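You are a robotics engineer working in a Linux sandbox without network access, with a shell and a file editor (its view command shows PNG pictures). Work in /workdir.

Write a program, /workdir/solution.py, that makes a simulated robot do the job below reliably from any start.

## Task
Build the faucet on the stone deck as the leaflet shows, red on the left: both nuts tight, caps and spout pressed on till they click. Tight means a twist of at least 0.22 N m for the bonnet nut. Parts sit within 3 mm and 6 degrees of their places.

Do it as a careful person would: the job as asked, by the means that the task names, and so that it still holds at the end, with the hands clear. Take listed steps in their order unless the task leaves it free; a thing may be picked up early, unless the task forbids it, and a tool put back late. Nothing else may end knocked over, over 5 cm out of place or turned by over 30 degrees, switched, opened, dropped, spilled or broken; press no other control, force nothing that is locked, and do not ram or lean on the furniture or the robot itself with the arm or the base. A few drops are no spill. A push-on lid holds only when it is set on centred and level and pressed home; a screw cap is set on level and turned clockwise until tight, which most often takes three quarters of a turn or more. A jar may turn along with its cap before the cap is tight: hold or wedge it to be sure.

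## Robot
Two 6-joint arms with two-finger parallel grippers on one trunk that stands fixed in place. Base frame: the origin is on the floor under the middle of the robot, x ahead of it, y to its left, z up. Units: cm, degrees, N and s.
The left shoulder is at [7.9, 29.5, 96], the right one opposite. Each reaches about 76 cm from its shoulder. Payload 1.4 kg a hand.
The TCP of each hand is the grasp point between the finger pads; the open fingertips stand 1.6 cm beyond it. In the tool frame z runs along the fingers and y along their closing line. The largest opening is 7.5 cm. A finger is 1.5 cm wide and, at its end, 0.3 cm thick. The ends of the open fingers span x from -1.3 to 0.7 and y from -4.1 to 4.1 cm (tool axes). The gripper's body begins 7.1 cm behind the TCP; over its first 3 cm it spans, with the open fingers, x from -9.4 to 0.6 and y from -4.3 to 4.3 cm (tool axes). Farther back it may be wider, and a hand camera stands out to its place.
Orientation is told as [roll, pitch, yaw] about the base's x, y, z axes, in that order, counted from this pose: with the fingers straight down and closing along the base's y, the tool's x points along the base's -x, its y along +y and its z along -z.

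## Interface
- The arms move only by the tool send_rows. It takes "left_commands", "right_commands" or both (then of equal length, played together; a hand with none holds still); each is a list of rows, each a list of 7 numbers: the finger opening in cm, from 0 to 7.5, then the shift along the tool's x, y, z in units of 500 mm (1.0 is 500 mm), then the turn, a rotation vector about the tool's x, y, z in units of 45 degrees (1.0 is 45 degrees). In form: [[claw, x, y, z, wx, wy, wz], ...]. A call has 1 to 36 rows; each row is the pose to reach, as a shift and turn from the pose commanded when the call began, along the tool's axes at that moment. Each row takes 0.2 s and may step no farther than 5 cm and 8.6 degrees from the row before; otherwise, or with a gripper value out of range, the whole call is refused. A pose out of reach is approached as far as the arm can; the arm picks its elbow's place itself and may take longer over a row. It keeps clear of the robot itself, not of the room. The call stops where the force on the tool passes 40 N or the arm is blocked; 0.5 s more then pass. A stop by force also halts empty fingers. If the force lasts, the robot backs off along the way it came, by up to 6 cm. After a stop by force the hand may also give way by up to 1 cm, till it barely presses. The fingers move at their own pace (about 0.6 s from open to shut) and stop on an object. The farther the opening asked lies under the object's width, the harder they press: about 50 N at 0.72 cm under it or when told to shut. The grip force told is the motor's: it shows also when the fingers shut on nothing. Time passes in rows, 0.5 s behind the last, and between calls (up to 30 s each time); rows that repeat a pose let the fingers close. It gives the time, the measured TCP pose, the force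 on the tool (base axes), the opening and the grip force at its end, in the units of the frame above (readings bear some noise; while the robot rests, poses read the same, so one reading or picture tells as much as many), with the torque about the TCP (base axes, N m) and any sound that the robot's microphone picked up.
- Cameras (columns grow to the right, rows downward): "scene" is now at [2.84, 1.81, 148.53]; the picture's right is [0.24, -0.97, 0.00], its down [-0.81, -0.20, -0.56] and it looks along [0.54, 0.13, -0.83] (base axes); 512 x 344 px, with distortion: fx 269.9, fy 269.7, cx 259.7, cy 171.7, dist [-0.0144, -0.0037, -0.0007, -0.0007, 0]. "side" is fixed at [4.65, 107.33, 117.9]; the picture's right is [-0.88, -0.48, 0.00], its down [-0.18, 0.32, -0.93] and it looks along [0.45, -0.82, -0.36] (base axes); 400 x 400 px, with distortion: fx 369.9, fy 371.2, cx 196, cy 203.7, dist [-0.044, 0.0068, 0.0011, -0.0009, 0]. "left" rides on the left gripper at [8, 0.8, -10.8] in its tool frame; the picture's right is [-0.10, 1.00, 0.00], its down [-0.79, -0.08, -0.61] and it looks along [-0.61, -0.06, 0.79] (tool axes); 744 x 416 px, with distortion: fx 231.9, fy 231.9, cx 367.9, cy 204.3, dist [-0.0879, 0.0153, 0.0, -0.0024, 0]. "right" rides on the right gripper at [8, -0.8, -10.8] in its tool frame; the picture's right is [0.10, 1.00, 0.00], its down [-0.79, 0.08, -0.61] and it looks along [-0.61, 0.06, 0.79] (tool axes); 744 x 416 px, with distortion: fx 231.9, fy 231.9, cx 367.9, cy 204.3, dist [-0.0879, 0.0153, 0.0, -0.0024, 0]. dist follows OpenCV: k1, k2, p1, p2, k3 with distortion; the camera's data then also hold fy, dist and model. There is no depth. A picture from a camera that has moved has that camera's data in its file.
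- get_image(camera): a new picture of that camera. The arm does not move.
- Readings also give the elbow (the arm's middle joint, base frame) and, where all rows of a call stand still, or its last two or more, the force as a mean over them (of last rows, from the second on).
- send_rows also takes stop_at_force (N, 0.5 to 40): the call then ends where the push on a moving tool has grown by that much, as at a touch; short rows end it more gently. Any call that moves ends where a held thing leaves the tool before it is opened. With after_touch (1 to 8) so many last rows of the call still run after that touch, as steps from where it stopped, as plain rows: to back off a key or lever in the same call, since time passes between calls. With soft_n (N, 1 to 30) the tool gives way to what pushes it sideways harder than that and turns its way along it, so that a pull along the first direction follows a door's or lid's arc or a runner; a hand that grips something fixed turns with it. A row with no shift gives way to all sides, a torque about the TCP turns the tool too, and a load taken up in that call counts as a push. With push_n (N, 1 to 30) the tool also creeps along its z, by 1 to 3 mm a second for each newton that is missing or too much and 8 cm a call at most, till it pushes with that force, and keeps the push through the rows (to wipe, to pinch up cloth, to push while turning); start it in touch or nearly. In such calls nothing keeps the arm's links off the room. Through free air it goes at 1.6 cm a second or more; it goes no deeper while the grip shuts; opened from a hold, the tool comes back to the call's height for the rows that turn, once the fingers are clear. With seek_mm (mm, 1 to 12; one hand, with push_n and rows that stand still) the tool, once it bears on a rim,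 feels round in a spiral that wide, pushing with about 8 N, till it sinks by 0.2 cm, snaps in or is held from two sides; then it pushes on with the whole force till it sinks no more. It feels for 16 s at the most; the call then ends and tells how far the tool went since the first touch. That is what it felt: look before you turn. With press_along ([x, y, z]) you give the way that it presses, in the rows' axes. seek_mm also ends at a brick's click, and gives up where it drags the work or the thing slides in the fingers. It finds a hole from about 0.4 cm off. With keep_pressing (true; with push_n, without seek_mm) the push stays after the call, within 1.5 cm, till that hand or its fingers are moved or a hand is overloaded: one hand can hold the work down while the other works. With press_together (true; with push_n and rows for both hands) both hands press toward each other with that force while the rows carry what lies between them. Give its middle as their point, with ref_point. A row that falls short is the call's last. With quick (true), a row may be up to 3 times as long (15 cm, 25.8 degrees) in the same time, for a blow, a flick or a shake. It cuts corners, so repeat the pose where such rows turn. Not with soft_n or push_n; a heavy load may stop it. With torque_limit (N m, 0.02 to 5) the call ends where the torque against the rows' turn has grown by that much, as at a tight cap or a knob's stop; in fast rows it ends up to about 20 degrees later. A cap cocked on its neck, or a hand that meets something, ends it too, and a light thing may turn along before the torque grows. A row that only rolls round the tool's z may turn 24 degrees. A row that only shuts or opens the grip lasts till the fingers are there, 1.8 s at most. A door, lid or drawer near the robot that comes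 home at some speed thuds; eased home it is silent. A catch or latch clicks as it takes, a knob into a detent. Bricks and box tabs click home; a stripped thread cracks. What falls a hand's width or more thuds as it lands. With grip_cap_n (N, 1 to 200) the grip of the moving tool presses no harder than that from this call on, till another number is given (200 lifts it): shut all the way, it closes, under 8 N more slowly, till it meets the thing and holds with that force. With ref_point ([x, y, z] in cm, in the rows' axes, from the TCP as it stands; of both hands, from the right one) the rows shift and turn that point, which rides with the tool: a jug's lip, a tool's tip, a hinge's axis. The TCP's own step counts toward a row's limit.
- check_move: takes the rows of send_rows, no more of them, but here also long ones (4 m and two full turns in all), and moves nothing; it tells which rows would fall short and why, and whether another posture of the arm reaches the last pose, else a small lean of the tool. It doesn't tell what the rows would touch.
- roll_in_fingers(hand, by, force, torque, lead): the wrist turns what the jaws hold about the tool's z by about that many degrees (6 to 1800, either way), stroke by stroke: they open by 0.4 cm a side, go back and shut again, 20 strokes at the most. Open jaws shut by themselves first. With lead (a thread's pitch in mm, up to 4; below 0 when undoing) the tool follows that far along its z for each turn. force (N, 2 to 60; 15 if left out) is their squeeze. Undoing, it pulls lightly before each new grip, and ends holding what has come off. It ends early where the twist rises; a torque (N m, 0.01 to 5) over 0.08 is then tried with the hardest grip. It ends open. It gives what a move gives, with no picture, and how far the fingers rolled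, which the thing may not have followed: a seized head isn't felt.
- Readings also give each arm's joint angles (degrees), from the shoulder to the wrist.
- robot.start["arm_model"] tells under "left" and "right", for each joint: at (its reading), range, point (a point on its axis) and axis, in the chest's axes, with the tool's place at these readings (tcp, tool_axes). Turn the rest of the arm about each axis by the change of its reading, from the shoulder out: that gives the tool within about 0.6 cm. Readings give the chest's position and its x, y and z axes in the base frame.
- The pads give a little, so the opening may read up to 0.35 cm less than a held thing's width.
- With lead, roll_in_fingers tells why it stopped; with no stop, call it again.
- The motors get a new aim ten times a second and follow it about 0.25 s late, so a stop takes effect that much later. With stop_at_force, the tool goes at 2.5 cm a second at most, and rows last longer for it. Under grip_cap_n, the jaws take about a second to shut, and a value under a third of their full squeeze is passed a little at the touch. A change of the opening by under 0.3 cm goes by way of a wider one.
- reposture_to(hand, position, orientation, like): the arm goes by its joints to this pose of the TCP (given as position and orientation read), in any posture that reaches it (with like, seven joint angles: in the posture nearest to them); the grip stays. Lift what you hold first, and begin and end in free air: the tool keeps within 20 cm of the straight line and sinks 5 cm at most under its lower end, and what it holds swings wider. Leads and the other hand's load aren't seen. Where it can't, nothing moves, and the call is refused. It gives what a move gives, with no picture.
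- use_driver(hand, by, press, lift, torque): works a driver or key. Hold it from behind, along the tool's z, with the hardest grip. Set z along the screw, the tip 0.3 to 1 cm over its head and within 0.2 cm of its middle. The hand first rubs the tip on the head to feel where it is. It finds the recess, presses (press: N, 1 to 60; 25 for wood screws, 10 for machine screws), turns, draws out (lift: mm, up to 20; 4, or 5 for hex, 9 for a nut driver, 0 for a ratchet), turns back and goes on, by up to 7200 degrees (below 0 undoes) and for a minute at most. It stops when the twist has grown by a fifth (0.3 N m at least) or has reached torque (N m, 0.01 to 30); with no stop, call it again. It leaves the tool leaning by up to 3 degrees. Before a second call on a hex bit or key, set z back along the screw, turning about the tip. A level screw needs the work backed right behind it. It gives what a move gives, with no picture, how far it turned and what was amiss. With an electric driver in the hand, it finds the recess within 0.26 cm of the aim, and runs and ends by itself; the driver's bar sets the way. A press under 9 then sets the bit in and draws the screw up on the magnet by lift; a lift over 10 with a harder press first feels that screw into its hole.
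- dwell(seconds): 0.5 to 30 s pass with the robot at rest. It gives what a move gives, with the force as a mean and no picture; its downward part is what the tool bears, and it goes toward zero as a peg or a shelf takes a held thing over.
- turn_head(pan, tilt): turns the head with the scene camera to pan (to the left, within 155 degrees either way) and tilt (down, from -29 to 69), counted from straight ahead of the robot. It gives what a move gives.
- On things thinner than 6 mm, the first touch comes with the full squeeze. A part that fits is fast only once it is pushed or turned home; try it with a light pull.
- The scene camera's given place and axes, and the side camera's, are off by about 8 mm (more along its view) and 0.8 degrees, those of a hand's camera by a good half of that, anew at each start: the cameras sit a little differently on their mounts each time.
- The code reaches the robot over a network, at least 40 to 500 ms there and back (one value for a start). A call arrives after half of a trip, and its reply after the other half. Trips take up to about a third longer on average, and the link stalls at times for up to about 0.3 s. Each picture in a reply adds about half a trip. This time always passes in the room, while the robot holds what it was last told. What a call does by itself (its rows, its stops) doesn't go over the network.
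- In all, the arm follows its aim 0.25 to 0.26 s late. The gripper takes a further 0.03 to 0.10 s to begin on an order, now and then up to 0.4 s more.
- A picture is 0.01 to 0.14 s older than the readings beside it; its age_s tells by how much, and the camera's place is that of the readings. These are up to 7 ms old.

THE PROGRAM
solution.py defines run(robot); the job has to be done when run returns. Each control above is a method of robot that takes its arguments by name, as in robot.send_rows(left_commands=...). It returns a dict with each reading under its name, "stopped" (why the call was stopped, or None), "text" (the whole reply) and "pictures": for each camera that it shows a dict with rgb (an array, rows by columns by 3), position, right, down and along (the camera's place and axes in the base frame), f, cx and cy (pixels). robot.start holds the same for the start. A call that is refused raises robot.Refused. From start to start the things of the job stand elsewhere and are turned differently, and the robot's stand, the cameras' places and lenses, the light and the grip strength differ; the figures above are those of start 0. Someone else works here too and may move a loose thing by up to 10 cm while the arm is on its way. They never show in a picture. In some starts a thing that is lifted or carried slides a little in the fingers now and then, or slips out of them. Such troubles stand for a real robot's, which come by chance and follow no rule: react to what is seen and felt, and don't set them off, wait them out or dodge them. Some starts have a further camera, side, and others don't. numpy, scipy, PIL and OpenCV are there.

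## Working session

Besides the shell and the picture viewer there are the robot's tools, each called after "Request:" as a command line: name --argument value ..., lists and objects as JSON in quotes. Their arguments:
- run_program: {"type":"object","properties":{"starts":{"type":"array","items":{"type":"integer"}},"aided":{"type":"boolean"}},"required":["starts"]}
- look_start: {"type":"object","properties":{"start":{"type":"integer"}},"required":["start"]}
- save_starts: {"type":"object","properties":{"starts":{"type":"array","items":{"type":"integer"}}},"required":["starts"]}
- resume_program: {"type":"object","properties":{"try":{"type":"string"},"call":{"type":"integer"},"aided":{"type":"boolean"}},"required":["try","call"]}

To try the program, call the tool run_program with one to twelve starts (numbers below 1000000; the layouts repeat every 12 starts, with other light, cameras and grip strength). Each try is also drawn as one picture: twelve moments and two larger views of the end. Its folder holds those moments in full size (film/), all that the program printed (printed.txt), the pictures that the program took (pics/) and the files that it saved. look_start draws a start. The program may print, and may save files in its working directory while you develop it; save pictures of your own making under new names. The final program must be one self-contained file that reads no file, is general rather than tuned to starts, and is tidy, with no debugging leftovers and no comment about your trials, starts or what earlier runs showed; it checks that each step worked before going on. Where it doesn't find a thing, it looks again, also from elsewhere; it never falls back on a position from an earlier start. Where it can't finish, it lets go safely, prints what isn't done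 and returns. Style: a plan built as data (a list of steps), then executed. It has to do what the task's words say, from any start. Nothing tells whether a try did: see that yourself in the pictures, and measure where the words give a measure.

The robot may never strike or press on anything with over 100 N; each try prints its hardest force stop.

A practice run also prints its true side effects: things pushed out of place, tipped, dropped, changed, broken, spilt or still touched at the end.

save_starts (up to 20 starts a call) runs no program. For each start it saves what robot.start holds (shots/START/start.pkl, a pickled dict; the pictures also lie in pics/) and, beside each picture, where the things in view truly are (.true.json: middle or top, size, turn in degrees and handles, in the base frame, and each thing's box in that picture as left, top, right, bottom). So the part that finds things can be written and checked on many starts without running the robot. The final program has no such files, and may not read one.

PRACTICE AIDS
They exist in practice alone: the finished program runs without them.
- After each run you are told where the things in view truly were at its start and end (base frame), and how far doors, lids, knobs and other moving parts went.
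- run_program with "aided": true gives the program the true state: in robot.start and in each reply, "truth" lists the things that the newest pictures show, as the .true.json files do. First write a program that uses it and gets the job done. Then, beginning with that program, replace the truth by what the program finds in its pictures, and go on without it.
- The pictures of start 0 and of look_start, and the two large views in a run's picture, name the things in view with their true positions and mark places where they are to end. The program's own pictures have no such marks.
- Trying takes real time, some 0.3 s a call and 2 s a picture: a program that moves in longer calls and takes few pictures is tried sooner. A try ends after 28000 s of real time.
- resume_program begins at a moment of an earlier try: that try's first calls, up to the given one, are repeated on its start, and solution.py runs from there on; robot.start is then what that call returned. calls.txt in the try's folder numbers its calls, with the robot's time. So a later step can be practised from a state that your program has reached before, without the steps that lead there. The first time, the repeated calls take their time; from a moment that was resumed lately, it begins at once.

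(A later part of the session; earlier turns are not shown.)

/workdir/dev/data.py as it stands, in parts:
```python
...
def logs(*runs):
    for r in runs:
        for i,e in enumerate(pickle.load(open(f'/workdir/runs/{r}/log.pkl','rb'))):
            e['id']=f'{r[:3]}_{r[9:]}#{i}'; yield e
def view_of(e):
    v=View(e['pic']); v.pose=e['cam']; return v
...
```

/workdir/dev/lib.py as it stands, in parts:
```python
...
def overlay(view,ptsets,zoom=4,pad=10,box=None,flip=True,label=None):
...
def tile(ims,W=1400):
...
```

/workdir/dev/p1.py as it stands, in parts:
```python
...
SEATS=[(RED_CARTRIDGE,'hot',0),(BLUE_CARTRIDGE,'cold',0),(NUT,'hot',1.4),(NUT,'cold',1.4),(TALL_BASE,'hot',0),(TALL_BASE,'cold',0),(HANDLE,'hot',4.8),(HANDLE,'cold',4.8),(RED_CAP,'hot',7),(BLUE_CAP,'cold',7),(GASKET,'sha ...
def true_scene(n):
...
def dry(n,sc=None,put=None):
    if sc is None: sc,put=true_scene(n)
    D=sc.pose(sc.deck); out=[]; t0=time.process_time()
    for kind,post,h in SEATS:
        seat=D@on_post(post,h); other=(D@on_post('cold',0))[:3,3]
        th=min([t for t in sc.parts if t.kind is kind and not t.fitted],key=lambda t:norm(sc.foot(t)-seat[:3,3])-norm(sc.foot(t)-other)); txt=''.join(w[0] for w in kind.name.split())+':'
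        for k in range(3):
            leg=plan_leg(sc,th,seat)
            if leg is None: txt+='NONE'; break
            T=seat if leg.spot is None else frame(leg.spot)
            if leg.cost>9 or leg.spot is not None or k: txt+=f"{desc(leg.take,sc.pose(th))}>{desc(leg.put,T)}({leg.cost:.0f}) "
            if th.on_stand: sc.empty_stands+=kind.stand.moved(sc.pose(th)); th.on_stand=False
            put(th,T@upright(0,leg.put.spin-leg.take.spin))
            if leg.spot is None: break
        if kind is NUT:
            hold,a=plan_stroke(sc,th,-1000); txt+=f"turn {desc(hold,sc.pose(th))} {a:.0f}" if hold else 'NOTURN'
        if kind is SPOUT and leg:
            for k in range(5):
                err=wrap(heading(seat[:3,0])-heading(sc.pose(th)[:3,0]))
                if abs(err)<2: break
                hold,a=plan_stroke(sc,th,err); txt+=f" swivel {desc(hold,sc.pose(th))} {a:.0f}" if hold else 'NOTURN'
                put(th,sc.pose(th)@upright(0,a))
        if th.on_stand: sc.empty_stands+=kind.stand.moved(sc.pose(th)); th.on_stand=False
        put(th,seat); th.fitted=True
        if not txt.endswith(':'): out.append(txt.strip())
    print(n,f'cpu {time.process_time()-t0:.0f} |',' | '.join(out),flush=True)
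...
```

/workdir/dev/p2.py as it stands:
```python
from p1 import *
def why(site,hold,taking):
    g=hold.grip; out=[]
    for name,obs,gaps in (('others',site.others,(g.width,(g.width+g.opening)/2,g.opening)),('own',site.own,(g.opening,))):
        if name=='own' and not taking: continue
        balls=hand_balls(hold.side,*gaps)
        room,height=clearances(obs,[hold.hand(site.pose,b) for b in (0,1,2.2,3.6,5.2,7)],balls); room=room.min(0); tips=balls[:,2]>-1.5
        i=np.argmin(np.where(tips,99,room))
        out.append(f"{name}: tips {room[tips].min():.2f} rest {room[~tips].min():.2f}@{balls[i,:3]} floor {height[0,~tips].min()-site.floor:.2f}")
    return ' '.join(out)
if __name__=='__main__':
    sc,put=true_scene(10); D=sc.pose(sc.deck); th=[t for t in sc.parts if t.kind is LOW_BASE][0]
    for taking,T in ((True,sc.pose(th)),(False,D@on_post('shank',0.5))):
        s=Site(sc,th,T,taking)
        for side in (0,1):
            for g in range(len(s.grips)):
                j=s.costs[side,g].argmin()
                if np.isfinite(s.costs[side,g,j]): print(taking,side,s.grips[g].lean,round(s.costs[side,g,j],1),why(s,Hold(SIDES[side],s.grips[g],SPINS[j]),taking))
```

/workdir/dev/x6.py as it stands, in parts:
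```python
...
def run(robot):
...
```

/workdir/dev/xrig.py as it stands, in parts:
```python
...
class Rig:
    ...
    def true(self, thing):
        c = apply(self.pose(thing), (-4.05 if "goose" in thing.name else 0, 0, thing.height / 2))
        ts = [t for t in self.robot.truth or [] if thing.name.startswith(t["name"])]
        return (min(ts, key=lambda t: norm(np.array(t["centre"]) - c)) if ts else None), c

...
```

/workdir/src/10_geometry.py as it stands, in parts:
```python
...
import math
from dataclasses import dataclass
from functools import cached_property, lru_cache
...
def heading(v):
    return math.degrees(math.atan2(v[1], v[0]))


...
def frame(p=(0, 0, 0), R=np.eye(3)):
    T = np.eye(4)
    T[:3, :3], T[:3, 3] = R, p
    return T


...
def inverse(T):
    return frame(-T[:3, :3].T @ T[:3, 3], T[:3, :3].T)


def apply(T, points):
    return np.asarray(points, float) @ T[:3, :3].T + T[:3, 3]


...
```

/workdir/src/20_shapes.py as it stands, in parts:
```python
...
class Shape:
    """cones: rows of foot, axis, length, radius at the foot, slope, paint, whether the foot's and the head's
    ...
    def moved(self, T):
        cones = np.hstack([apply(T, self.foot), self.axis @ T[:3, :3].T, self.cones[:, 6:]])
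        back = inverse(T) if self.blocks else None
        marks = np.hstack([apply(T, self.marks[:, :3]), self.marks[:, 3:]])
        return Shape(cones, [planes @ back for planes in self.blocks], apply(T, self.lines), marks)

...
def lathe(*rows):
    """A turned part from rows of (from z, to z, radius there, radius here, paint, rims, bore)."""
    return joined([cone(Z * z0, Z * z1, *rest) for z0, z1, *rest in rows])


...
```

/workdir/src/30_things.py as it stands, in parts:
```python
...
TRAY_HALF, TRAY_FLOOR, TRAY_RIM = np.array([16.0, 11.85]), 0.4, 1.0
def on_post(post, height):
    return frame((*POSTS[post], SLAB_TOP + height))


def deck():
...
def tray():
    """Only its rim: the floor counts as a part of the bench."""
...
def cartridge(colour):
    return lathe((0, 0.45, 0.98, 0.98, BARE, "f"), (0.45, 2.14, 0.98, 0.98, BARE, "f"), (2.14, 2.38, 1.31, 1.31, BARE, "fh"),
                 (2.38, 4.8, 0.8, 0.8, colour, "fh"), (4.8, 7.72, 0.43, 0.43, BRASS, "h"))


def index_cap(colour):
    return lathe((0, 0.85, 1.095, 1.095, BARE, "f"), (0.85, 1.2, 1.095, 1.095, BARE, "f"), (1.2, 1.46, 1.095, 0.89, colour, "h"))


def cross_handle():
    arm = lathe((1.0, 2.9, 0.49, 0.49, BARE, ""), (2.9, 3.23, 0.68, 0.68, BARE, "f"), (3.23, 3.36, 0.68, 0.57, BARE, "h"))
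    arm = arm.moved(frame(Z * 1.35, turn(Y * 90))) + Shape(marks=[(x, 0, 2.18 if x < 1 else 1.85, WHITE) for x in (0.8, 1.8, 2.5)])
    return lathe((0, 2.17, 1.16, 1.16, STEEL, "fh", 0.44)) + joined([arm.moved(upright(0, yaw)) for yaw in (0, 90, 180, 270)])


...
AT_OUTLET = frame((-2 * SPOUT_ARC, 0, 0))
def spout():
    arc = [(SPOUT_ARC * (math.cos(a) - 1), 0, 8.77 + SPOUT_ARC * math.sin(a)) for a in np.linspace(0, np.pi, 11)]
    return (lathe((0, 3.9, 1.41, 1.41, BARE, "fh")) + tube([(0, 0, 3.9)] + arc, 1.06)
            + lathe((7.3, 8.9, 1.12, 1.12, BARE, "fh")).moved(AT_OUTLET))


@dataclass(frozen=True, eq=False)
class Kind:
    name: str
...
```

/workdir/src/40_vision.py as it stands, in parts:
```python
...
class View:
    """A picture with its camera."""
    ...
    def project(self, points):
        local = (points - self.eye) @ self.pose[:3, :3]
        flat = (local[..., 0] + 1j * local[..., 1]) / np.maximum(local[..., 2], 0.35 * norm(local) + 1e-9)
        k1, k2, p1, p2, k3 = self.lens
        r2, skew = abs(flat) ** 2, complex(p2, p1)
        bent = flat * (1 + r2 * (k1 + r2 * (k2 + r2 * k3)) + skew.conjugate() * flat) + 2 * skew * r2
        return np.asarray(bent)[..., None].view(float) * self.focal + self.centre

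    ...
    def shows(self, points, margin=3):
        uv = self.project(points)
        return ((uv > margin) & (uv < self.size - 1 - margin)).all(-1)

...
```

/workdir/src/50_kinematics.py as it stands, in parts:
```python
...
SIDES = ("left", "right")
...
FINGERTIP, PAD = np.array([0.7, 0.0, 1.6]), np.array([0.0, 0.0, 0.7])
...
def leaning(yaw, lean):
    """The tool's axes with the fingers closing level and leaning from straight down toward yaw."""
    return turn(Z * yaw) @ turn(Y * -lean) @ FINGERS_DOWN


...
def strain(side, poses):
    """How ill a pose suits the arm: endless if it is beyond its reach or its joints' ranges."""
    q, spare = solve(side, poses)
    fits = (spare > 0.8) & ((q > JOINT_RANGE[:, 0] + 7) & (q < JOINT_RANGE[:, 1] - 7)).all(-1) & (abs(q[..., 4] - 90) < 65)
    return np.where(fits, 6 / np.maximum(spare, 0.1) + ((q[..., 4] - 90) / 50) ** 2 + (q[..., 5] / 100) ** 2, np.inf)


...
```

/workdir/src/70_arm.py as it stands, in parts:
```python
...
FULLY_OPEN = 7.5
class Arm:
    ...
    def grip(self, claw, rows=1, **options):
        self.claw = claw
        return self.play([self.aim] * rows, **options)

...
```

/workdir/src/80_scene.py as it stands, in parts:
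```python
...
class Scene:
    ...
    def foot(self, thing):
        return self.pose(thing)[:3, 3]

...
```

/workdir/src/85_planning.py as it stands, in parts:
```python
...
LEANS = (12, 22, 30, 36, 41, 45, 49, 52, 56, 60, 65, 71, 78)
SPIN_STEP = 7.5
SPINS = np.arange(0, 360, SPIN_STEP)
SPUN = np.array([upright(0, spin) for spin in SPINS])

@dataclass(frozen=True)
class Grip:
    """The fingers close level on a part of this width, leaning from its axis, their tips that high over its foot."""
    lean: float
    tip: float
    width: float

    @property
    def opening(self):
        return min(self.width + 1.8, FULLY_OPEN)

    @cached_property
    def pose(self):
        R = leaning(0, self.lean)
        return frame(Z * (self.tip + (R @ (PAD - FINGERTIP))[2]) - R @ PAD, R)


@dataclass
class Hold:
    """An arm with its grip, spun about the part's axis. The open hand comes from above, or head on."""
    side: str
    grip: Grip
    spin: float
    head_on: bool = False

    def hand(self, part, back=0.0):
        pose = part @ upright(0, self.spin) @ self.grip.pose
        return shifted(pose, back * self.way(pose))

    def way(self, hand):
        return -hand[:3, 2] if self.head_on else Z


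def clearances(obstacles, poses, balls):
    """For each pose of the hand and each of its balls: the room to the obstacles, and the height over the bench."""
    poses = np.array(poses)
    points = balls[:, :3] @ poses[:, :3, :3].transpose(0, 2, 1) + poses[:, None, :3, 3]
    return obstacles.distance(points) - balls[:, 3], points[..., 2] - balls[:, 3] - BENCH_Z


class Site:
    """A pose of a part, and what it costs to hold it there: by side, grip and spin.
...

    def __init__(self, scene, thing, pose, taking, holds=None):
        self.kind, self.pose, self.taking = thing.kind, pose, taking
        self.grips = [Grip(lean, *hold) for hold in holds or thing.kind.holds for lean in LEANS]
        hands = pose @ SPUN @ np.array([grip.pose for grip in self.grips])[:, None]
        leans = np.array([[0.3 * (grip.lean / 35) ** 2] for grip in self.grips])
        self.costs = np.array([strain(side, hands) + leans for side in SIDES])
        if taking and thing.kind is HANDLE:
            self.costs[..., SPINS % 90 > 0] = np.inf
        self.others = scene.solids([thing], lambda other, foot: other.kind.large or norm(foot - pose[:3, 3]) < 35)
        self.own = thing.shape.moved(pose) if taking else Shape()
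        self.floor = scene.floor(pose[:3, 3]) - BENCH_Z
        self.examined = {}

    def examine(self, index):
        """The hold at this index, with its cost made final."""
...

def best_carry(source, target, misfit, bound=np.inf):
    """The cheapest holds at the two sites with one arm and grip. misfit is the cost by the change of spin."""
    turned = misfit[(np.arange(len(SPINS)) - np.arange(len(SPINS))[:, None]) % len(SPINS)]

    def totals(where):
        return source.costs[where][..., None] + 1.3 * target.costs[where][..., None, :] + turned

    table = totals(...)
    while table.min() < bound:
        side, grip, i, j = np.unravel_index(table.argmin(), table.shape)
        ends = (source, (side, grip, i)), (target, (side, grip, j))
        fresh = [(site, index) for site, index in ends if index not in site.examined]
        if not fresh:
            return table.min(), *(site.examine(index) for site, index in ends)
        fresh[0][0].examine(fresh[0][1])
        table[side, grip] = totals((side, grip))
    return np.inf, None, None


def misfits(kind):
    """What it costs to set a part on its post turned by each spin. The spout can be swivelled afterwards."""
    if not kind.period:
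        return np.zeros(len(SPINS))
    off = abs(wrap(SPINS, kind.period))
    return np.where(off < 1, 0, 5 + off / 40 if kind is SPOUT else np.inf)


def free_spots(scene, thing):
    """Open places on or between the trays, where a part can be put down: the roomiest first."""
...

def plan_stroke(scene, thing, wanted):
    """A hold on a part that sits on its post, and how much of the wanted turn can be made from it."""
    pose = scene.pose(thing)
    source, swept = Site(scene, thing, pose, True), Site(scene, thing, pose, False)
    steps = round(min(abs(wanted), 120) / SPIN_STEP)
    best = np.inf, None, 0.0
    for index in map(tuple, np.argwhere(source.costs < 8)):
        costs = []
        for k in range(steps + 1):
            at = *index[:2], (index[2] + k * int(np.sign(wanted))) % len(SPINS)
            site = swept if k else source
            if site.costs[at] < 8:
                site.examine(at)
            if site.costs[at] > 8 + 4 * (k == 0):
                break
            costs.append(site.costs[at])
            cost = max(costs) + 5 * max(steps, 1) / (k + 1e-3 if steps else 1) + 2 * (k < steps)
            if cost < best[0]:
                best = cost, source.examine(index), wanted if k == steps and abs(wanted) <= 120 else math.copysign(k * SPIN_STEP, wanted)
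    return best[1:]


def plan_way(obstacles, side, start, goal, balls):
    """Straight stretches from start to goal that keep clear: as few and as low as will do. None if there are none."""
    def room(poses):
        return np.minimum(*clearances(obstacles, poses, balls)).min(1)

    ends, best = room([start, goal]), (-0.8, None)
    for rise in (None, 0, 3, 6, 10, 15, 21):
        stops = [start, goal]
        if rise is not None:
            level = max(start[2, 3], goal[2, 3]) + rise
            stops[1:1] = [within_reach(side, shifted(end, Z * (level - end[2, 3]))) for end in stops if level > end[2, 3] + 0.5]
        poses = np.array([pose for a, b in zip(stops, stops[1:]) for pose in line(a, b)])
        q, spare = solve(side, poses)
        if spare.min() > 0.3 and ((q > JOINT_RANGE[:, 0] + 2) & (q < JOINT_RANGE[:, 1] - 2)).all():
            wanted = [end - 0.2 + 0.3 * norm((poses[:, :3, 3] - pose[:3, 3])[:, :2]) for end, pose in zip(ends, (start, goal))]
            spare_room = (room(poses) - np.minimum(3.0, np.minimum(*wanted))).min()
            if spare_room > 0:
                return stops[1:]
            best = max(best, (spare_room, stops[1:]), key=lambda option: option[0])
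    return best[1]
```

```bash
cd /workdir/dev; cat > p6.py <<'EOF'
from p2 import *
sc,put=true_scene(3)
for t in sc.trays: print(sc.foot(t),heading(sc.pose(t)[:3,0]), apply(inverse(sc.pose(t)),(35.4,68.4,74.35)))
L=list(logs('013_start3')); ims=[]
for e in L[1:6]:
    v=view_of(e); p=np.array([35.4,68.4,75.])
    if v.shows(p,5): u=v.project(p); ims.append(overlay(v,[],zoom=4,box=np.r_[u-40,u+40]))
v=View(L[0]['pic']); u=v.project(p); ims.append(overlay(v,[],zoom=4,box=np.r_[u-40,u+40],flip=False))
cv2.imwrite('/workdir/v/a.png',tile(ims))
EOF
python3 p6.py
```

```text
[49.93 -5.99 74.  ] -0.11912111559318851 [-14.68  74.36   0.36]
[50.04 58.19 74.01] -0.06875953660473527 [-14.65  10.19   0.33]
```

View /workdir/v/a.png

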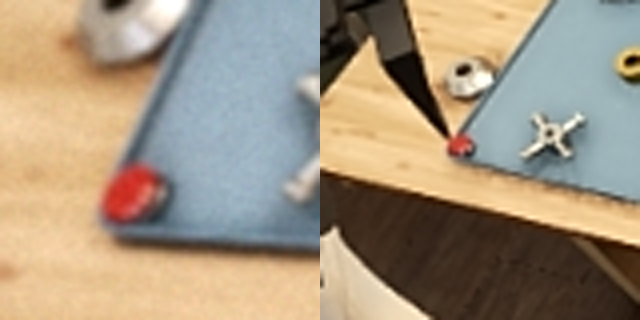

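```bash
cd /workdir; df -h /workdir /tmp | cat; du -sh runs; python3 - <<'EOF'
import re
p='src/30_things.py'; s=open(p).read()
a=s.index('@dataclass(frozen=True, eq=False)\nclass Kind')
s=s[:a]+'''@dataclass(frozen=True)
class Grip:
    """The fingers close level on a part, leaning from its axis."""
    tip: float  # how high over its foot their tips go
    width: float
    cost: float = 0.0  # how much less sure this is than the part's best grip
    spins: tuple = ()  # the only ways that the hand may be turned about the part's axis
    short: float = 0.0  # how far short of that axis the pads close
    lean: float = 0.0

    @property
    def opening(self):
        return min(self.width + 1.8, FULLY_OPEN)

    @cached_property
    def pose(self):
        R = leaning(0, self.lean)
        return frame((-self.short, 0, self.tip + (R @ (PAD - FINGERTIP))[2]) - R @ PAD, R)


@dataclass(frozen=True, eq=False)
class Kind:
    name: str
    shape: Shape
    height: float
    radius: float
    plain: float  # how well its shape matches a clear picture of it
    grips: tuple = ()
    period: float = 0.0  # the turn that leaves it looking the same, or 0 if it is round
    stand: Shape = Shape()  # what it rests on or in till it is first taken
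    raised: float = 0.0  # how high that stand holds it
    stands: bool = True  # whether it can be put down on the bench
    squeeze: float = 200.0  # the hardest grip that it takes, in N

    @property
    def large(self):
        return self.radius > 5


CARTRIDGE_GRIPS = Grip(2.8, 1.6), Grip(5.4, 0.86, 1.5)
CAP_GRIPS = Grip(0.35, 2.19), Grip(0.72, 2.19, 3.0)
SPOUT_GRIPS = (Grip(4.2, 2.12), Grip(8.8, 2.12, 0.5, (0,), 0.15), Grip(8.8, 2.12, 0.5, (180,), -0.15),
               Grip(10.6, 2.12, 2.0, (0,), 1.1), Grip(10.6, 2.12, 2.0, (180,), -1.1))

DECK = Kind("deck", deck(), 12.4, 6.5, 0.75, period=360)
TRAY = Kind("tray", tray(), TRAY_RIM, 11.0, 0.7, period=180)
RING = Kind("empty holder", lathe((0, 1.0, 1.6, 1.6, DARK, "fh", 1.09)), 1.0, 1.6, 0.8)
RED_CARTRIDGE = Kind("red cartridge", cartridge(RED), 7.72, 1.3, 0.58, CARTRIDGE_GRIPS)
BLUE_CARTRIDGE = Kind("blue cartridge", cartridge(BLUE), 7.72, 1.3, 0.58, CARTRIDGE_GRIPS)
NUT = Kind("bonnet nut", lathe((0, 1.78, 1.845, 1.845, BRASS, "fh", 0.89)), 1.78, 1.85, 0.8,
           (Grip(0.45, 3.65), Grip(0.85, 3.65, 2.0)))
TALL_BASE = Kind("tall base", lathe((0, 1.15, 2.72, 2.37, BARE, "f"), (1.15, 3.28, 2.37, 2.37, BARE, "h"),
                                    (3.28, 4.68, 2.37, 1.36, STEEL, "h", 0.89)), 4.68, 2.72, 0.8,
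                 (Grip(1.35, 4.74), Grip(2.3, 4.74, 1.5)))
HANDLE = Kind("cross handle", cross_handle(), 2.17, 2.4, 0.5, (Grip(0.45, 6.72, 0.0, (0, 90, 180, 270)),), period=90)
RED_CAP = Kind("red index cap", index_cap(RED), 1.46, 1.1, 0.75, CAP_GRIPS)
BLUE_CAP = Kind("blue index cap", index_cap(BLUE), 1.46, 1.1, 0.75, CAP_GRIPS)
GASKET = Kind("gasket", lathe((0, 0.5, 2.75, 2.75, DARK, "fh", 0.835)), 0.5, 2.75, 0.8, (Grip(-0.45, 5.45),),
              stand=lathe((-0.9, 0, 2.0, 2.0, BARE, "")), raised=0.9, squeeze=12.0)
LOW_BASE = Kind("low base", lathe((0, 1.2, 2.69, 2.69, BARE, "fh"), (1.2, 2.1, 2.69, 1.79, STEEL, "h", 0.83)),
                2.1, 2.69, 0.8, (Grip(0.3, 5.3), Grip(0.72, 5.3, 3.0)))
ROD = Kind("lift rod", lathe((0, 9.4, 0.3, 0.3, BARE, "h")), 9.4, 1.16, 0.8, (Grip(4.5, 0.6), Grip(6.5, 0.6, 0.3)),
           stand=lathe((0, 2.5, 1.16, 1.16, DARK, "fh")), stands=False)
ROD_CAP = Kind("white rod cap", lathe((0, 1.04, 0.78, 0.78, BARE, "f"), (1.04, 1.98, 0.87, 0.87, WHITE, "f"),
                                      (1.98, 2.2, 0.87, 0.55, WHITE, "h")), 2.2, 0.87, 0.68, (Grip(0.75, 1.7),))
SPOUT = Kind("spout", spout(), 14.0, 1.41, 0.8, SPOUT_GRIPS, period=360,
             stand=lathe((0, 7.3, 1.0, 1.0, DARK, "f")).moved(AT_OUTLET), stands=False)
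PARTS = (RED_CARTRIDGE, BLUE_CARTRIDGE, NUT, NUT, TALL_BASE, TALL_BASE, HANDLE, HANDLE, RED_CAP, BLUE_CAP,
         GASKET, LOW_BASE, ROD, ROD_CAP, SPOUT)
'''
open(p,'w').write(s)
p='src/10_geometry.py'; s=open(p).read(); s=s.replace('from dataclasses import dataclass','from dataclasses import dataclass, replace'); open(p,'w').write(s)
p='src/85_planning.py'; s=open(p).read()
a=s.index('@dataclass(frozen=True)\nclass Grip'); b=s.index('@dataclass\nclass Hold'); s=s[:a]+s[b:]
a=s.index('    def __init__(self, scene, thing, pose, taking'); b=s.index('        self.others = ')
s=s[:a]+'''    def __init__(self, scene, thing, pose, taking):
        self.pose, self.taking = pose, taking
        self.grips = [replace(grip, lean=lean) for grip in thing.kind.grips for lean in LEANS]
        hands = pose @ SPUN @ np.array([grip.pose for grip in self.grips])[:, None]
        awkward = [np.where(taking and grip.spins and ~np.isin(SPINS, grip.spins), np.inf, np.zeros(len(SPINS)))
                   + taking * grip.cost + 0.3 * (grip.lean / 35) ** 2 for grip in self.grips]
        self.costs = np.array([strain(side, hands) + awkward for side in SIDES])
'''+s[b:]
a=s.index('def best_carry'); b=s.index('def misfits')
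s=s[:a]+'''def cheapest(totals, needs, bound):
    """The cheapest entry of a table of costs whose first axes are side and grip, examining only what it must.
    totals gives a part of the table, needs the sites and indices that an entry rests on."""
    table = totals(...)
    while table.min() < bound:
        entry = np.unravel_index(table.argmin(), table.shape)
        fresh = [(site, index) for site, index in needs(*entry) if index not in site.examined]
        if not fresh:
            return table.min(), entry, [site.examine(index) for site, index in needs(*entry)]
        fresh[0][0].examine(fresh[0][1])
        table[entry[:2]] = totals(entry[:2])
    return np.inf, None, [None, None]


def best_carry(source, target, misfit, bound=40):
    """The cheapest holds at the two sites with one arm and grip. misfit is the cost by the change of spin."""
    turned = misfit[(np.arange(len(SPINS)) - np.arange(len(SPINS))[:, None]) % len(SPINS)]
    cost, _, holds = cheapest(lambda where: source.costs[where][..., None] + 1.3 * target.costs[where][..., None, :] + turned,
                              lambda side, grip, i, j: [(source, (side, grip, i)), (target, (side, grip, j))], min(bound, 40))
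    return cost, *holds


'''+s[b:]
a=s.index('def plan_stroke'); b=s.index('def plan_way')
s=s[:a]+'''def plan_stroke(scene, thing, wanted):
    """A hold on a part that sits on its post, and how much of the wanted turn can be made from it."""
    pose = scene.pose(thing)
    source, swept = Site(scene, thing, pose, True), Site(scene, thing, pose, False)
    steps = np.arange(round(min(abs(wanted), 120) / SPIN_STEP) + 1)
    passed = (np.arange(len(SPINS))[:, None] + int(np.sign(wanted)) * steps) % len(SPINS)
    shortfall = 5 * steps[-1] / (steps + 1e-3) + 2 * (steps < steps[-1])
    _, entry, holds = cheapest(
        lambda where: np.maximum(source.costs[where][..., None], np.maximum.accumulate(swept.costs[where][..., passed], -1)) + shortfall,
        lambda side, grip, i, k: [(source, (side, grip, i))] + [(swept, (side, grip, j)) for j in passed[i, k:0:-1]], 40)
    if entry and (entry[-1] < steps[-1] or abs(wanted) > 120):
        wanted = math.copysign(entry[-1] * SPIN_STEP, wanted)
    return holds[0], wanted


'''+s[b:]
open(p,'w').write(s)
EOF
cd dev; python3 p1.py 0 1 2 3 4 5 > /tmp/a & python3 p1.py 6 7 8 9 10 11 > /tmp/b; wait; cat /tmp/a /tmp/b
```

```text
Filesystem      Size  Used Avail Use% Mounted on
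/dev/vda        252G  2.2G   80G   3% /
/dev/vda        252G  2.2G   80G   3% /
730M	runsTraceback (most recent call last):
  File "/workdir/dev/p1.py", line 43, in <module>
    for n in map(int,sys.argv[1:]): dry(n)
                                    ~~~^^^
  File "/workdir/dev/p1.py", line 23, in dry
    leg=plan_leg(sc,th,seat)
  File "/workdir/src/85_planning.py", line 134, in plan_leg
    source, target = Site(scene, thing, pose, True), Site(scene, thing, seat, False)
                     ~~~~^^^^^^^^^^^^^^^^^^^^^^^^^^
  File "/workdir/src/85_planning.py", line 44, in __init__
    awkward = [np.where(taking and grip.spins and ~np.isin(SPINS, grip.spins), np.inf, np.zeros(len(SPINS)))
               ~~~~~~~~^^^^^^^^^^^^^^^^^^^^^^^^^^^^^^^^^^^^^^^^^^^^^^^^^^^^^^^^^^^^^^^^^^^^^^^^^^^^^^^^^^^^^
ValueError: operands could not be broadcast together with shapes (0,) () (48,) 
Traceback (most recent call last):
  File "/workdir/dev/p1.py", line 43, in <module>
    for n in map(int,sys.argv[1:]): dry(n)
                                    ~~~^^^
  File "/workdir/dev/p1.py", line 23, in dry
    leg=plan_leg(sc,th,seat)
  File "/workdir/src/85_planning.py", line 134, in plan_leg
    source, target = Site(scene, thing, pose, True), Site(scene, thing, seat, False)
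                     ~~~~^^^^^^^^^^^^^^^^^^^^^^^^^^
  File "/workdir/src/85_planning.py", line 44, in __init__
    awkward = [np.where(taking and grip.spins and ~np.isin(SPINS, grip.spins), np.inf, np.zeros(len(SPINS)))
               ~~~~~~~~^^^^^^^^^^^^^^^^^^^^^^^^^^^^^^^^^^^^^^^^^^^^^^^^^^^^^^^^^^^^^^^^^^^^^^^^^^^^^^^^^^^^^
ValueError: operands could not be broadcast together with shapes (0,) () (48,) 
```

```bash
cd /workdir; python3 - <<'EOF'
p='src/85_planning.py'; s=open(p).read()
a=s.index('        awkward = '); b=s.index('        self.others = ')
s=s[:a]+'''        self.costs = np.array([strain(side, hands) for side in SIDES])
        for i, grip in enumerate(self.grips):
            self.costs[:, i] += taking * grip.cost + 0.3 * (grip.lean / 35) ** 2
            if taking and grip.spins:
                self.costs[:, i, ~np.isin(SPINS, grip.spins)] = np.inf
'''+s[b:]
open(p,'w').write(s)
EOF
cd dev; python3 p1.py 0 1 2 3 4 5 > /tmp/a & python3 p1.py 6 7 8 9 10 11 > /tmp/b; wait; cat /tmp/a /tmp/b
```

```text
0 cpu 19 | bn:turn L30/5.6/58 -120 | bn:turn L36/6.0/58 -120 | g:NONE
1 cpu 28 | bn:turn L52/6.0/57 -120 | bn:turn L56/5.0/47 -90 | tb:NONE | g:NONE | wrc:R22/20.3/-0>R22/16.3/-1(8) L49/17.1/2>L49/5.5/-1(4) | s:R71/15.5/-8>R71/4.7/-3(13)  swivel L71/17.6/-15z -38
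2 cpu 32 | bn:turn L22/6.5/57 -120 | bn:turn L45/6.0/57 -120 | g:NONE | s:R78/21.8/-8>R78/4.2/-44(9)
3 cpu 24 | bn:turn L22/6.0/60 -120 | bn:turn L30/5.8/61 -120 | g:NONE
4 cpu 33 | bn:turn L30/7.2/59 -120 | bn:turn L49/5.3/58 -120 | g:NONE | s:R78/21.8/-8>R78/3.7/-41(10)
5 cpu 29 | bn:turn L49/4.2/63 -120 | bn:turn L12/15.5/59 -120 | g:NONE | s:R78/19.6/-15>R78/5.6/-6(17)  swivel L30/8.0/51 -120 swivel L36/4.5/88z -45
6 cpu 27 | bn:turn L22/6.1/57 -120 | bn:turn R45/5.6/57 -120 | g:NONE
7 cpu 26 | bn:turn L30/6.5/58 -120 | bn:turn L49/5.0/57 -120 | g:NONE
8 cpu 29 | bn:turn L22/6.2/60 -120 | bn:turn R49/4.7/60 -120 | g:NONE
9 cpu 40 | bn:turn L65/2.0/63 -120 | bn:turn R78/4.1/49 -98 | g:NONE | wrc:NONE
10 cpu 31 | bn:turn L12/7.5/60 -120 | bn:turn L36/5.4/61 -120 | g:NONE | wrc:R12/15.9/1>R12/18.4/-1(6) L36/17.3/1>L36/9.1/3(2)
11 cpu 27 | bn:turn L30/5.1/62 -120 | bn:turn L49/4.2/61 -120 | tb:NONE | g:NONE | lb:NONE | s:R78/16.9/-8>R78/2.9/-45(10)
```

```bash
cd /workdir/dev; sed -i "s/seat=D@on_post(post,h); other/seat=D@on_post(post,h+kind.raised); other/; s/put(th,seat); th.fitted=True/put(th,D@on_post(post,h)); th.fitted=True/" p1.py; cat > p7.py <<'EOF'
from p2 import *
sc,put=true_scene(9); D=sc.pose(sc.deck)
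for kind,post,h in SEATS[:-2]:
    th=[t for t in sc.parts if t.kind is kind and not t.fitted][0]; th.on_stand=False; th.fitted=True; put(th,D@on_post(post,h))
th=[t for t in sc.parts if t.kind is ROD_CAP][0]; T=D@on_post('guide',8.4); s=Site(sc,th,T,False)
for side in (0,1):
    for g in range(len(s.grips)):
        j=s.costs[side,g].argmin()
        if np.isfinite(s.costs[side,g,j]): print(side,s.grips[g].lean,round(s.costs[side,g,j],1),why(s,Hold(SIDES[side],s.grips[g],SPINS[j]),False))
print(np.array(free_spots(sc,th)))
import cProfile,pstats
cProfile.run('dry(4)','/tmp/prof'); pstats.Stats('/tmp/prof').sort_stats('cumtime').print_stats(14)
EOF
python3 p7.py | cut -c1-160
```

```text
0 56 3.5 others: tips 0.58 rest 2.42@[ 0.25  1.31 -1.56] floor 14.93
0 60 2.5 others: tips 0.59 rest 2.35@[ 0.25  1.31 -1.56] floor 13.77
0 65 2.2 others: tips 0.58 rest 2.27@[ 0.25  1.31 -1.56] floor 12.34
0 71 2.1 others: tips 0.57 rest 2.17@[ 0.25  1.31 -1.56] floor 10.64
0 78 2.2 others: tips 0.56 rest 2.05@[ 0.25 -1.31 -1.56] floor 8.73
1 71 6.1 others: tips 0.57 rest 2.17@[ 0.25 -1.31 -1.56] floor 10.64
1 78 3.6 others: tips 0.56 rest 2.05@[ 0.25  1.31 -1.56] floor 8.73
[[ 48.   -2.   74. ]
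 [ 48.    6.   74. ]
 [ 56.   42.   74.4]
 [ 48.   14.   74. ]
 [ 58.  -24.   74.4]
 [ 46.   22.   74. ]
 [ 64.   44.   74.4]
 [ 50.   38.   74.4]
 [ 54.  -30.   74.4]
 [ 50.   46.   74.4]
 [ 54.   -6.   74. ]
 [ 60.   36.   74.4]
 [ 54.    2.   74. ]
 [ 66.  -24.   74.4]
 [ 52.  -20.   74.4]
 [ 54.   10.   74. ]
 [ 54.   18.   74. ]
 [ 48.  -10.   74. ]
 [ 70.   48.   74.4]
 [ 52.   26.   74. ]
 [ 74.  -26.   74.4]
 [ 70.   40.   74.4]
 [ 60.   26.   74. ]
 [ 60.  -34.   74.4]
 [ 62.  -18.   74.4]
 [ 56.   50.   74.4]
 [ 68.   26.   74. ]
 [ 70.  -34.   74.4]]
4 cpu 7 | bn:turn L30/7.2/59 -120 | bn:turn L49/5.3/58 -120 | s:R78/21.8/-8>R78/3.7/-41(10)
Wed Dec 23 19:27:58 2026    /tmp/prof

         357152 function calls (355502 primitive calls) in 7.175 seconds

   Ordered by: cumulative time
   List reduced from 227 to 14 due to restriction <14>

   ncalls  tottime  percall  cumtime  percall filename:lineno(function)
        1    0.000    0.000    7.177    7.177 {built-in method builtins.exec}
        1    0.000    0.000    7.177    7.177 <string>:1(<module>)
        1    0.002    0.002    7.177    7.177 /workdir/dev/p1.py:16(dry)
       17    0.026    0.002    7.015    0.413 /workdir/src/85_planning.py:77(cheapest)
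      931    0.024    0.000    6.880    0.007 /workdir/src/85_planning.py:54(examine)
     1265    0.047    0.000    6.812    0.005 /workdir/src/85_planning.py:67(crowding)
     1265    0.292    0.000    6.459    0.005 /workdir/src/85_planning.py:29(clearances)
       15    0.000    0.000    6.411    0.427 /workdir/src/85_planning.py:133(plan_leg)
       15    0.001    0.000    6.303    0.420 /workdir/src/85_planning.py:91(best_carry)
     1265    4.784    0.004    6.160    0.005 /workdir/src/20_shapes.py:90(distance)
     1066    0.746    0.001    0.746    0.001 {method 'reduceat' of 'numpy.ufunc' objects}
        2    0.000    0.000    0.726    0.363 /workdir/src/85_planning.py:148(plan_stroke)
     9188    0.010    0.000    0.399    0.000 {method 'min' of 'numpy.ndarray' objects}
```

```bash
cd /workdir/dev; cat > p8.py <<'EOF'
from p2 import *
ims=[]
for n in (11,1,3,5):
    L=list(logs(f'013_start{n}')); im=L[0]['pic']['rgb'][20:260,40:480,::-1]; ims.append(cv2.resize(im,None,fx=1.5,fy=1.5,interpolation=cv2.INTER_CUBIC))
cv2.imwrite('/workdir/v/a.png',tile(ims))
EOF
python3 p8.py; python3 - <<'EOF'
import json,glob
print(json.load(open(glob.glob('/workdir/shots/11/pics/*scene.true.json')[0])).keys())
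print(set(t['name'] for f in glob.glob('/workdir/shots/*/pics/*.true.json') for t in json.load(open(f))['things']))
EOF
```

```text
dict_keys(['time_s', 'things'])
{'gooseneck spout', 'spout gasket', 'blue cartridge', 'red cartridge', 'tall handle base', 'bonnet nut', 'red index cap', 'low spout base', 'lift rod', 'cross handle', 'blue index cap', 'faucet deck', 'white rod cap'}
```

View /workdir/v/a.png

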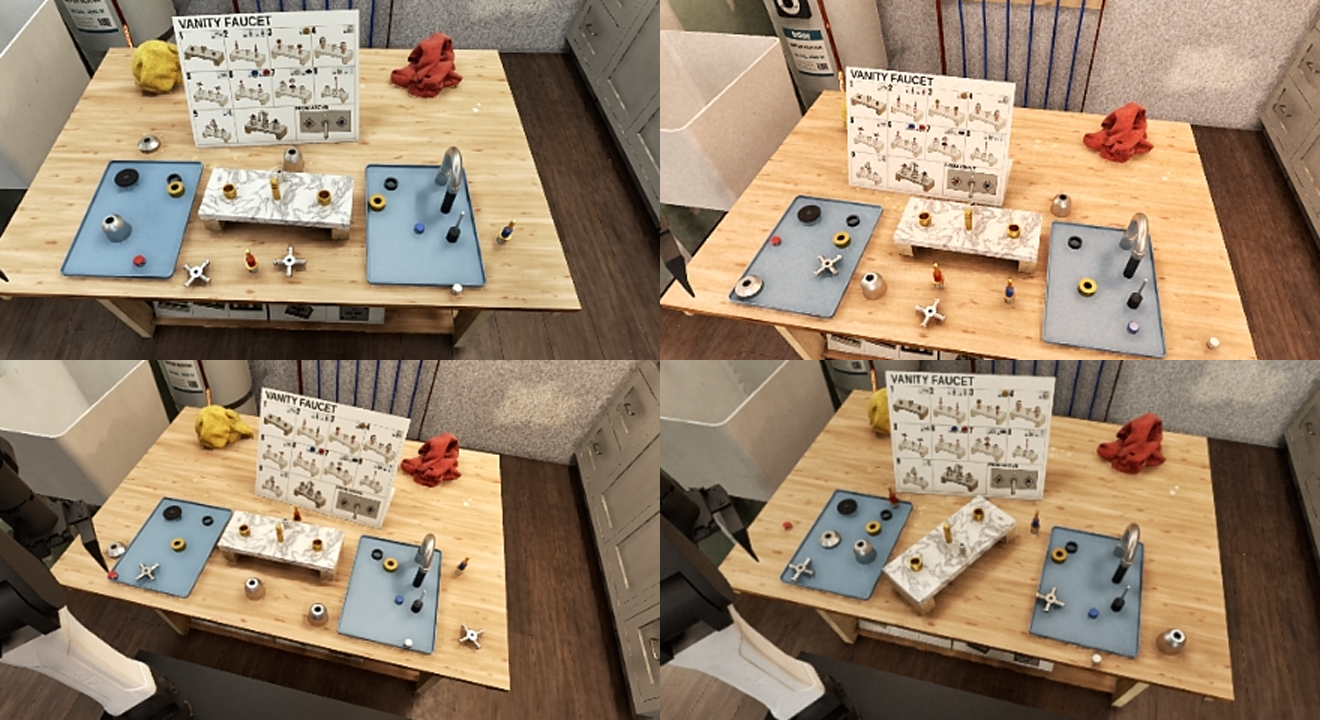

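```bash
cd /workdir/runs; grep -hE "PRESS|SEEK|CLICK|^grip|CHECKPOINT|crept" 012_start6/printed.txt 012_start18/printed.txt | cut -c1-330; grep -h TRUE 012_start*/printed.txt | grep -E "cap" | cut -c1-150 | head -50
```

```text
   crept, miss [-0.14 -0.01 -0.08]
grip 5.26 9.6 []
   crept, miss [-0.08  0.03 -0.11]
PRESS None [] foot [ 0.24 -0.07  6.  ] [-2.1 -0.4  6.1] 5.26 t 39.0
SEEK None ['the left tool went since the first touch: [-0.16, 0.17, -0.4]'] foot [0.16 0.13 5.58] [-6.1  2.3  5.5] 5.26 t 56.3
CHECKPOINT spout_gasket after call 33
   crept, miss [-0.07  0.01  0.03]
grip 5.36 9.6 []
   crept, miss [-0.03  0.04 -0.08]
PRESS None [] foot [ 1.3  -0.44  2.48] [-1.6  0.7  7.6] 5.26 t 88.8
CHECKPOINT low_spout_base after call 57
   crept, miss [0.04 0.   0.06]
grip 0.47 59.4 []
   crept, miss [-0.66 -0.45 -1.01]
PRESS None [] foot [0.05 0.1  2.56] [3.9 2.9 9.4] 0.47 t 132.3
CHECKPOINT lift_rod after call 88
   crept, miss [-0.06  0.05  0.01]
grip 1.58 58.7 []
   crept, miss [-0.39 -0.24 -0.98]
PRESS None [] foot [0.19 0.17 9.15] [5.7 4.7 6.8] 1.58 t 163.3
SEEK stopped in row 5 (right hand): it sank and bears again, or is held from two sides; the commanded pose is now the measured one ['the right tool went since the first touch: [0.04, 0.31, -0.93]', 'stopped in row 5 (right hand): it sank and bears again, or is held from two sides; the commanded pose is now the measured one'] foo
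CLICK14 None [] foot [0.61 0.74 7.77] [-1.4 -2.7 14.8] 1.58 t 173.7
CLICK20 None [] foot [0.64 0.8  7.57] [-7.  -5.7 20.4] 1.58 t 176.6
CLICK28 None ['heard: snap'] foot [0.69 0.85 6.7 ] [-13.6 -10.4  27.2] 1.58 t 179.4
CHECKPOINT white_rod_cap after call 120
   crept, miss [-0.88 -1.9  -3.04]
grip 0.0 45.5 []
   crept, miss [-0.77 -0.52 -1.06]
PRESS None [] foot [0.14 0.24 1.19] [1.  0.3 3.7] 0.0 t 209.3
CLICK14 None [] foot [ 0.02  0.17 -4.72] [ 1.1 -0.8  3.9] 0.0 t 212.3
CLICK20 None [] foot [ 3.08  3.18 -7.09] [-0.4  1.2 11.9] 0.0 t 215.2
CLICK28 None [] foot [ 3.33  3.57 -8.29] [ 0.1  2.  28.6] 0.0 t 218.0
CHECKPOINT gooseneck_spout after call 150
   crept, miss [-0.05 -0.06 -0.01]
grip 1.54 58.8 []
   crept, miss [-0.03 -0.04 -0.03]
PRESS None [] foot [ 0.19  0.08 -0.22] [-3.4 -1.8 11.1] 1.54 t 38.9
CHECKPOINT blue_cartridge after call 31
   crept, miss [-0.14 -0.03 -0.03]
grip 0.0 44.9 []
   crept, miss [-1.51 -0.96 -0.84]
PRESS None [] foot [1.78 1.09 4.21] [10.1  5.6  9. ] 0.0 t 79.3
SEEK None ['the right tool went since the first touch: [0.19, 0.35, -0.38]'] foot [1.78 1.6  3.81] [ 2.9 -0.4  6.8] 0.0 t 96.9
CHECKPOINT tall_handle_base_2 after call 64
   crept, miss [-0.05 -0.08 -0.05]
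grip 2.82 55.5 []
   crept, miss [-0.01 -0.01 -0.  ]
PRESS None [] foot [-0.1   0.05  4.63] [-4.2 -2.8  6.8] 2.81 t 129.2
CLICK14 None [] foot [0.01 0.03 4.57] [-4.7 -3.9 15.3] 2.8 t 132.6
CLICK20 None [] foot [-0.    0.04  4.46] [-9.7 -7.4 17.3] 2.8 t 135.7
CLICK28 None [] foot [-0.04  0.02  4.16] [-5.9 -5.4 27.9] 2.8 t 138.9
CHECKPOINT cross_handle_2 after call 94
   crept, miss [-0.17 -0.07 -0.16]
grip 2.06 58.5 []
   crept, miss [-0.09 -0.04 -0.08]
PRESS None [] foot [0.51 0.32 6.92] [ 0.7  0.2 12.9] 2.06 t 170.6
CLICK14 None [] foot [0.6  0.41 6.9 ] [-7.2 -4.4 13.9] 2.06 t 174.0
CLICK20 None [] foot [0.59 0.49 6.76] [-7.2 -4.9 22.2] 2.06 t 177.1
CLICK28 None ['heard: snap'] foot [0.63 0.67 5.92] [-10.8  -7.4  28.2] 2.06 t 180.2
CHECKPOINT blue_index_cap after call 124
   TRUE blue index cap deck-frame centre [ -7.82 -34.58   1.05] foot -6.2 tilt 0 yaw 102.0 | belief err [ 0.19 -0.12 -0.03] tilt 0.5
   TRUE blue index cap deck-frame centre [ -7.82 -34.58   1.05] foot -6.2 tilt 0 yaw 102.0 | belief err [ 0.19 -0.12 -0.03] tilt 0.5
   TRUE blue index cap deck-frame centre [ -7.82 -34.58   1.05] foot -6.2 tilt 0 yaw 102.0 | belief err [ 0.19 -0.12 -0.03] tilt 0.5
   TRUE blue index cap deck-frame centre [ -8.23 -34.6    5.35] foot -1.9 tilt 0 yaw 102.0 | belief err [ 0.06 -0.17 -0.  ] tilt 3.2
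   TRUE blue index cap deck-frame centre [ -1.59 -10.36  19.57] foot 12.2 tilt 2 yaw 139.0 | belief err [ 0.02 -0.13 -0.12] tilt 2.0
   TRUE blue index cap deck-frame centre [ -1.48 -10.35  16.77] foot 9.4 tilt 3 yaw 139.0 | belief err [-0.05 -0.12 -0.02] tilt 1.7
   TRUE blue index cap deck-frame centre [ -0.89 -10.03  15.67] foot 8.2 tilt 3 yaw 139.0 | belief err [-0.03 -0.1  -0.11] tilt 1.8
   TRUE blue index cap deck-frame centre [-0.5  -9.72 14.57] foot 7.1 tilt 4 yaw 139.0 | belief err [-0.02 -0.08 -0.19] tilt 0.3
   TRUE blue index cap deck-frame centre [-0.4  -9.72 14.57] foot 7.1 tilt 4 yaw 139.0 | belief err [-0.09 -0.02 -0.27] tilt 0.2
   TRUE blue index cap deck-frame centre [-0.4  -9.72 14.57] foot 7.1 tilt 4 yaw 139.0 | belief err [-0.07  0.09 -0.42] tilt 0.6
   TRUE blue index cap deck-frame centre [-0.31 -9.51 14.47] foot 7.0 tilt 4 yaw 141.0 | belief err [-0.13  0.01 -1.16] tilt 1.2
   TRUE blue index cap deck-frame centre [ -0.99 -10.14  14.37] foot 7.0 tilt 0 yaw 140.0 | belief err [-0.01 -0.06 -0.02] tilt 0.1
   TRUE white rod cap deck-frame centre [ -4.31 -49.87   1.12] foot -6.6 tilt 0 yaw -178.0 | belief err [ 0.11 -0.28 -0.03] tilt 1.3
   TRUE white rod cap deck-frame centre [ -4.31 -49.87   1.13] foot -6.6 tilt 0 yaw -178.0 | belief err [ 0.23 -0.27 -0.04] tilt 1.2
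   TRUE white rod cap deck-frame centre [ -4.31 -49.87   1.13] foot -6.6 tilt 0 yaw -178.0 | belief err [ 0.23 -0.27 -0.04] tilt 1.2
   TRUE white rod cap deck-frame centre [ -4.8  -50.08   5.23] foot -2.5 tilt 0 yaw -178.0 | belief err [ 0.22 -0.38  0.03] tilt 1.3
   TRUE white rod cap deck-frame centre [ 3.01 -0.59 21.21] foot 13.5 tilt 1 yaw -126.0 | belief err [ 0.26  0.11 -0.18] tilt 0.4
   TRUE white rod cap deck-frame centre [ 3.02 -0.69 17.61] foot 9.8 tilt 3 yaw -126.0 | belief err [ 0.17  0.16 -0.18] tilt 2.4
   TRUE white rod cap deck-frame centre [ 3.89  0.04 18.81] foot 11.0 tilt 1 yaw -126.0 | belief err [ 0.17  0.12 -0.25] tilt 0.4
   TRUE white rod cap deck-frame centre [ 3.79 -0.06 17.21] foot 9.5 tilt 1 yaw -126.0 | belief err [ 0.2   0.19 -0.25] tilt 0.4
   TRUE white rod cap deck-frame centre [ 3.88  0.34 16.32] foot 8.5 tilt 2 yaw -126.0 | belief err [ 0.17  0.06 -0.2 ] tilt 2.8
   TRUE white rod cap deck-frame centre [ 4.18  0.45 16.02] foot 8.3 tilt 3 yaw -126.0 | belief err [ 0.11  0.22 -0.52] tilt 4.4
   TRUE white rod cap deck-frame centre [ 4.28  0.45 16.02] foot 8.3 tilt 2 yaw -126.0 | belief err [ 0.03  0.26 -0.73] tilt 5.0
   TRUE white rod cap deck-frame centre [ 4.37  0.56 16.02] foot 8.3 tilt 1 yaw -127.0 | belief err [-0.02  0.22 -1.61] tilt 5.6
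   TRUE white rod cap deck-frame centre [ 3.6  -0.17 16.12] foot 8.4 tilt 2 yaw -127.0 | belief err [ 0.21  0.16 -0.12] tilt 0.0
```

```bash
cd /workdir/runs; head -c 900 012_start6/calls.txt; ls 012_start6 012_start6/pics | head -30; grep -E "PRESS|SEEK|CLICK|aim " 012_start10/printed.txt | cut -c1-250 | tail -24
```

```text
1 2.2 s send_rows
2 4.9 s send_rows
3 5.0 s get_image
4 7.8 s send_rows
5 7.9 s get_image
6 10.1 s send_rows
7 10.3 s get_image
8 13.8 s send_rows
9 14.0 s get_image
10 15.6 s send_rows
11 15.7 s get_image
12 16.9 s send_rows
13 18.0 s send_rows
14 19.0 s send_rows
15 19.2 s get_image
16 21.9 s send_rows
17 23.4 s send_rows
18 23.5 s get_image
19 27.3 s send_rows
20 27.5 s get_image
21 29.4 s send_rows
22 29.5 s get_image
23 30.9 s send_rows
24 31.9 s send_rows
25 33.0 s send_rows
26 33.1 s get_image
27 39.0 s send_rows
28 39.2 s get_image
29 56.3 s send_rows
30 56.4 s get_image
31 57.8 s send_rows
32 59.0 s send_rows
33 59.1 s get_image
34 63.1 s send_rows
35 63.2 s get_image
36 65.0 s send_rows
37 65.2 s get_image
38 66.4 s send_rows
39 67.4 s send_rows
40 68.4 s send_rows
41 68.6 s get_image
42 71.2 s send_rows
43 72.7 s send_rows
44 72.8 s get_image
45 77.2 s send_rows
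46 77.3 s get_012_start6:
calls.txt
film
film.png
log.pkl
pics
printed.txt
solution.py
state_gooseneck_spout.pkl
state_lift_rod.pkl
state_low_spout_base.pkl
state_spout_gasket.pkl
state_white_rod_cap.pkl

012_start6/pics:
000_left.json
000_left.png
000_right.json
000_right.png
000_scene.json
000_scene.png
000_side.json
000_side.png
003_left.json
003_left.png
006_left.json
006_left.png
009_left.json
009_left.png
011_left.json
9 aim 35 at 35.4 [ 6.5 -1.1  2.8] [-0.05  0.11  0.13] 3.52 [] []
9 aim 25 at 25.5 [ 5.6 -0.6  3.1] [0.02 0.18 0.1 ] 3.52 [] []
9 aim 15 at 15.5 [ 6.  -1.   3.2] [-0.04  0.17  0.11] 3.52 [] []
9 aim 5 at 5.6 [-8.4  0.3 -0.4] [-0.1  -0.27  0.1 ] 3.52 [] []
9 aim -5 at -4.3 [1.5 0.1 0. ] [-0.12 -0.11  0.12] 3.52 [] []
9 aim -15 at -14.5 [ 4.6 -0.8  0.9] [-0.06  0.14  0.12] 3.52 [] []
9 aim -25 at -24.1 [-4.5 -0.7 -0.1] [-0.1   0.08  0.11] 3.52 [] []
9 aim -35 at -34.6 [-6.4 -1.3 -0.7] [ 0.07 -0.2   0.09] 3.52 [] []
9 aim -45 at -44.3 [-6.3 -2.   0.8] [0.11 0.02 0.1 ] 3.52 [] []
9 aim -55 at -54.4 [-6.7 -2.1  0.5] [ 0.2  -0.05  0.16] 3.52 [] []
10 aim 45 at 46.6 [-2.5 -0.7  1.8] [ 0.02 -0.15  0.28] 3.52 [] []
10 aim 35 at 38.1 [ 5.6 -2.6  3.4] [0.12 0.04 0.59] 3.52 [] []
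10 aim 25 at 29.9 [ 6.2 -2.1  2.2] [0.13 0.06 0.95] 3.56 [] []
10 aim 15 at 19.8 [ 6.1 -1.5  2.1] [0.12 0.18 0.9 ] 3.64 [] []
10 aim 5 at 7.5 [ 1.  -1.7  0. ] [0.14 0.03 0.46] 3.56 [] []
10 aim -5 at -1.2 [ 2.1 -2.   1. ] [0.12 0.07 0.69] 3.48 [] []
10 aim -15 at -14.0 [ 1.  -2.9 -3.2] [ 0.03 -0.18  0.21] 0.4 [] []
10 aim -25 at -24.3 [-2.6 -3.8 -4.1] [ 0.06 -0.26  0.31] 0.4 [] []
10 aim -35 at -34.9 [-3.8 -4.2 -0.3] [-0.03 -0.24  0.25] 0.4 [] []
10 aim -45 at -45.4 [-2.5 -7.6  0.3] [0.24 0.11 0.23] 0.36 [] []
10 aim -55 at -55.3 [-3.6 -7.7  1.6] [0.2  0.08 0.24] 0.36 [] []
11 aim 45 at 48.4 [ 5.5 -2.5  4.3] [0.08 0.08 0.67] 3.52 [] []
11 aim 35 at 40.6 [-2.  -1.5  1.3] [0.07 0.19 1.09] 3.64 [] []
11 aim 25 at 30.2 [ 3.5 -2.2  1. ] [0.17 0.12 0.95] 3.68 [] []
```

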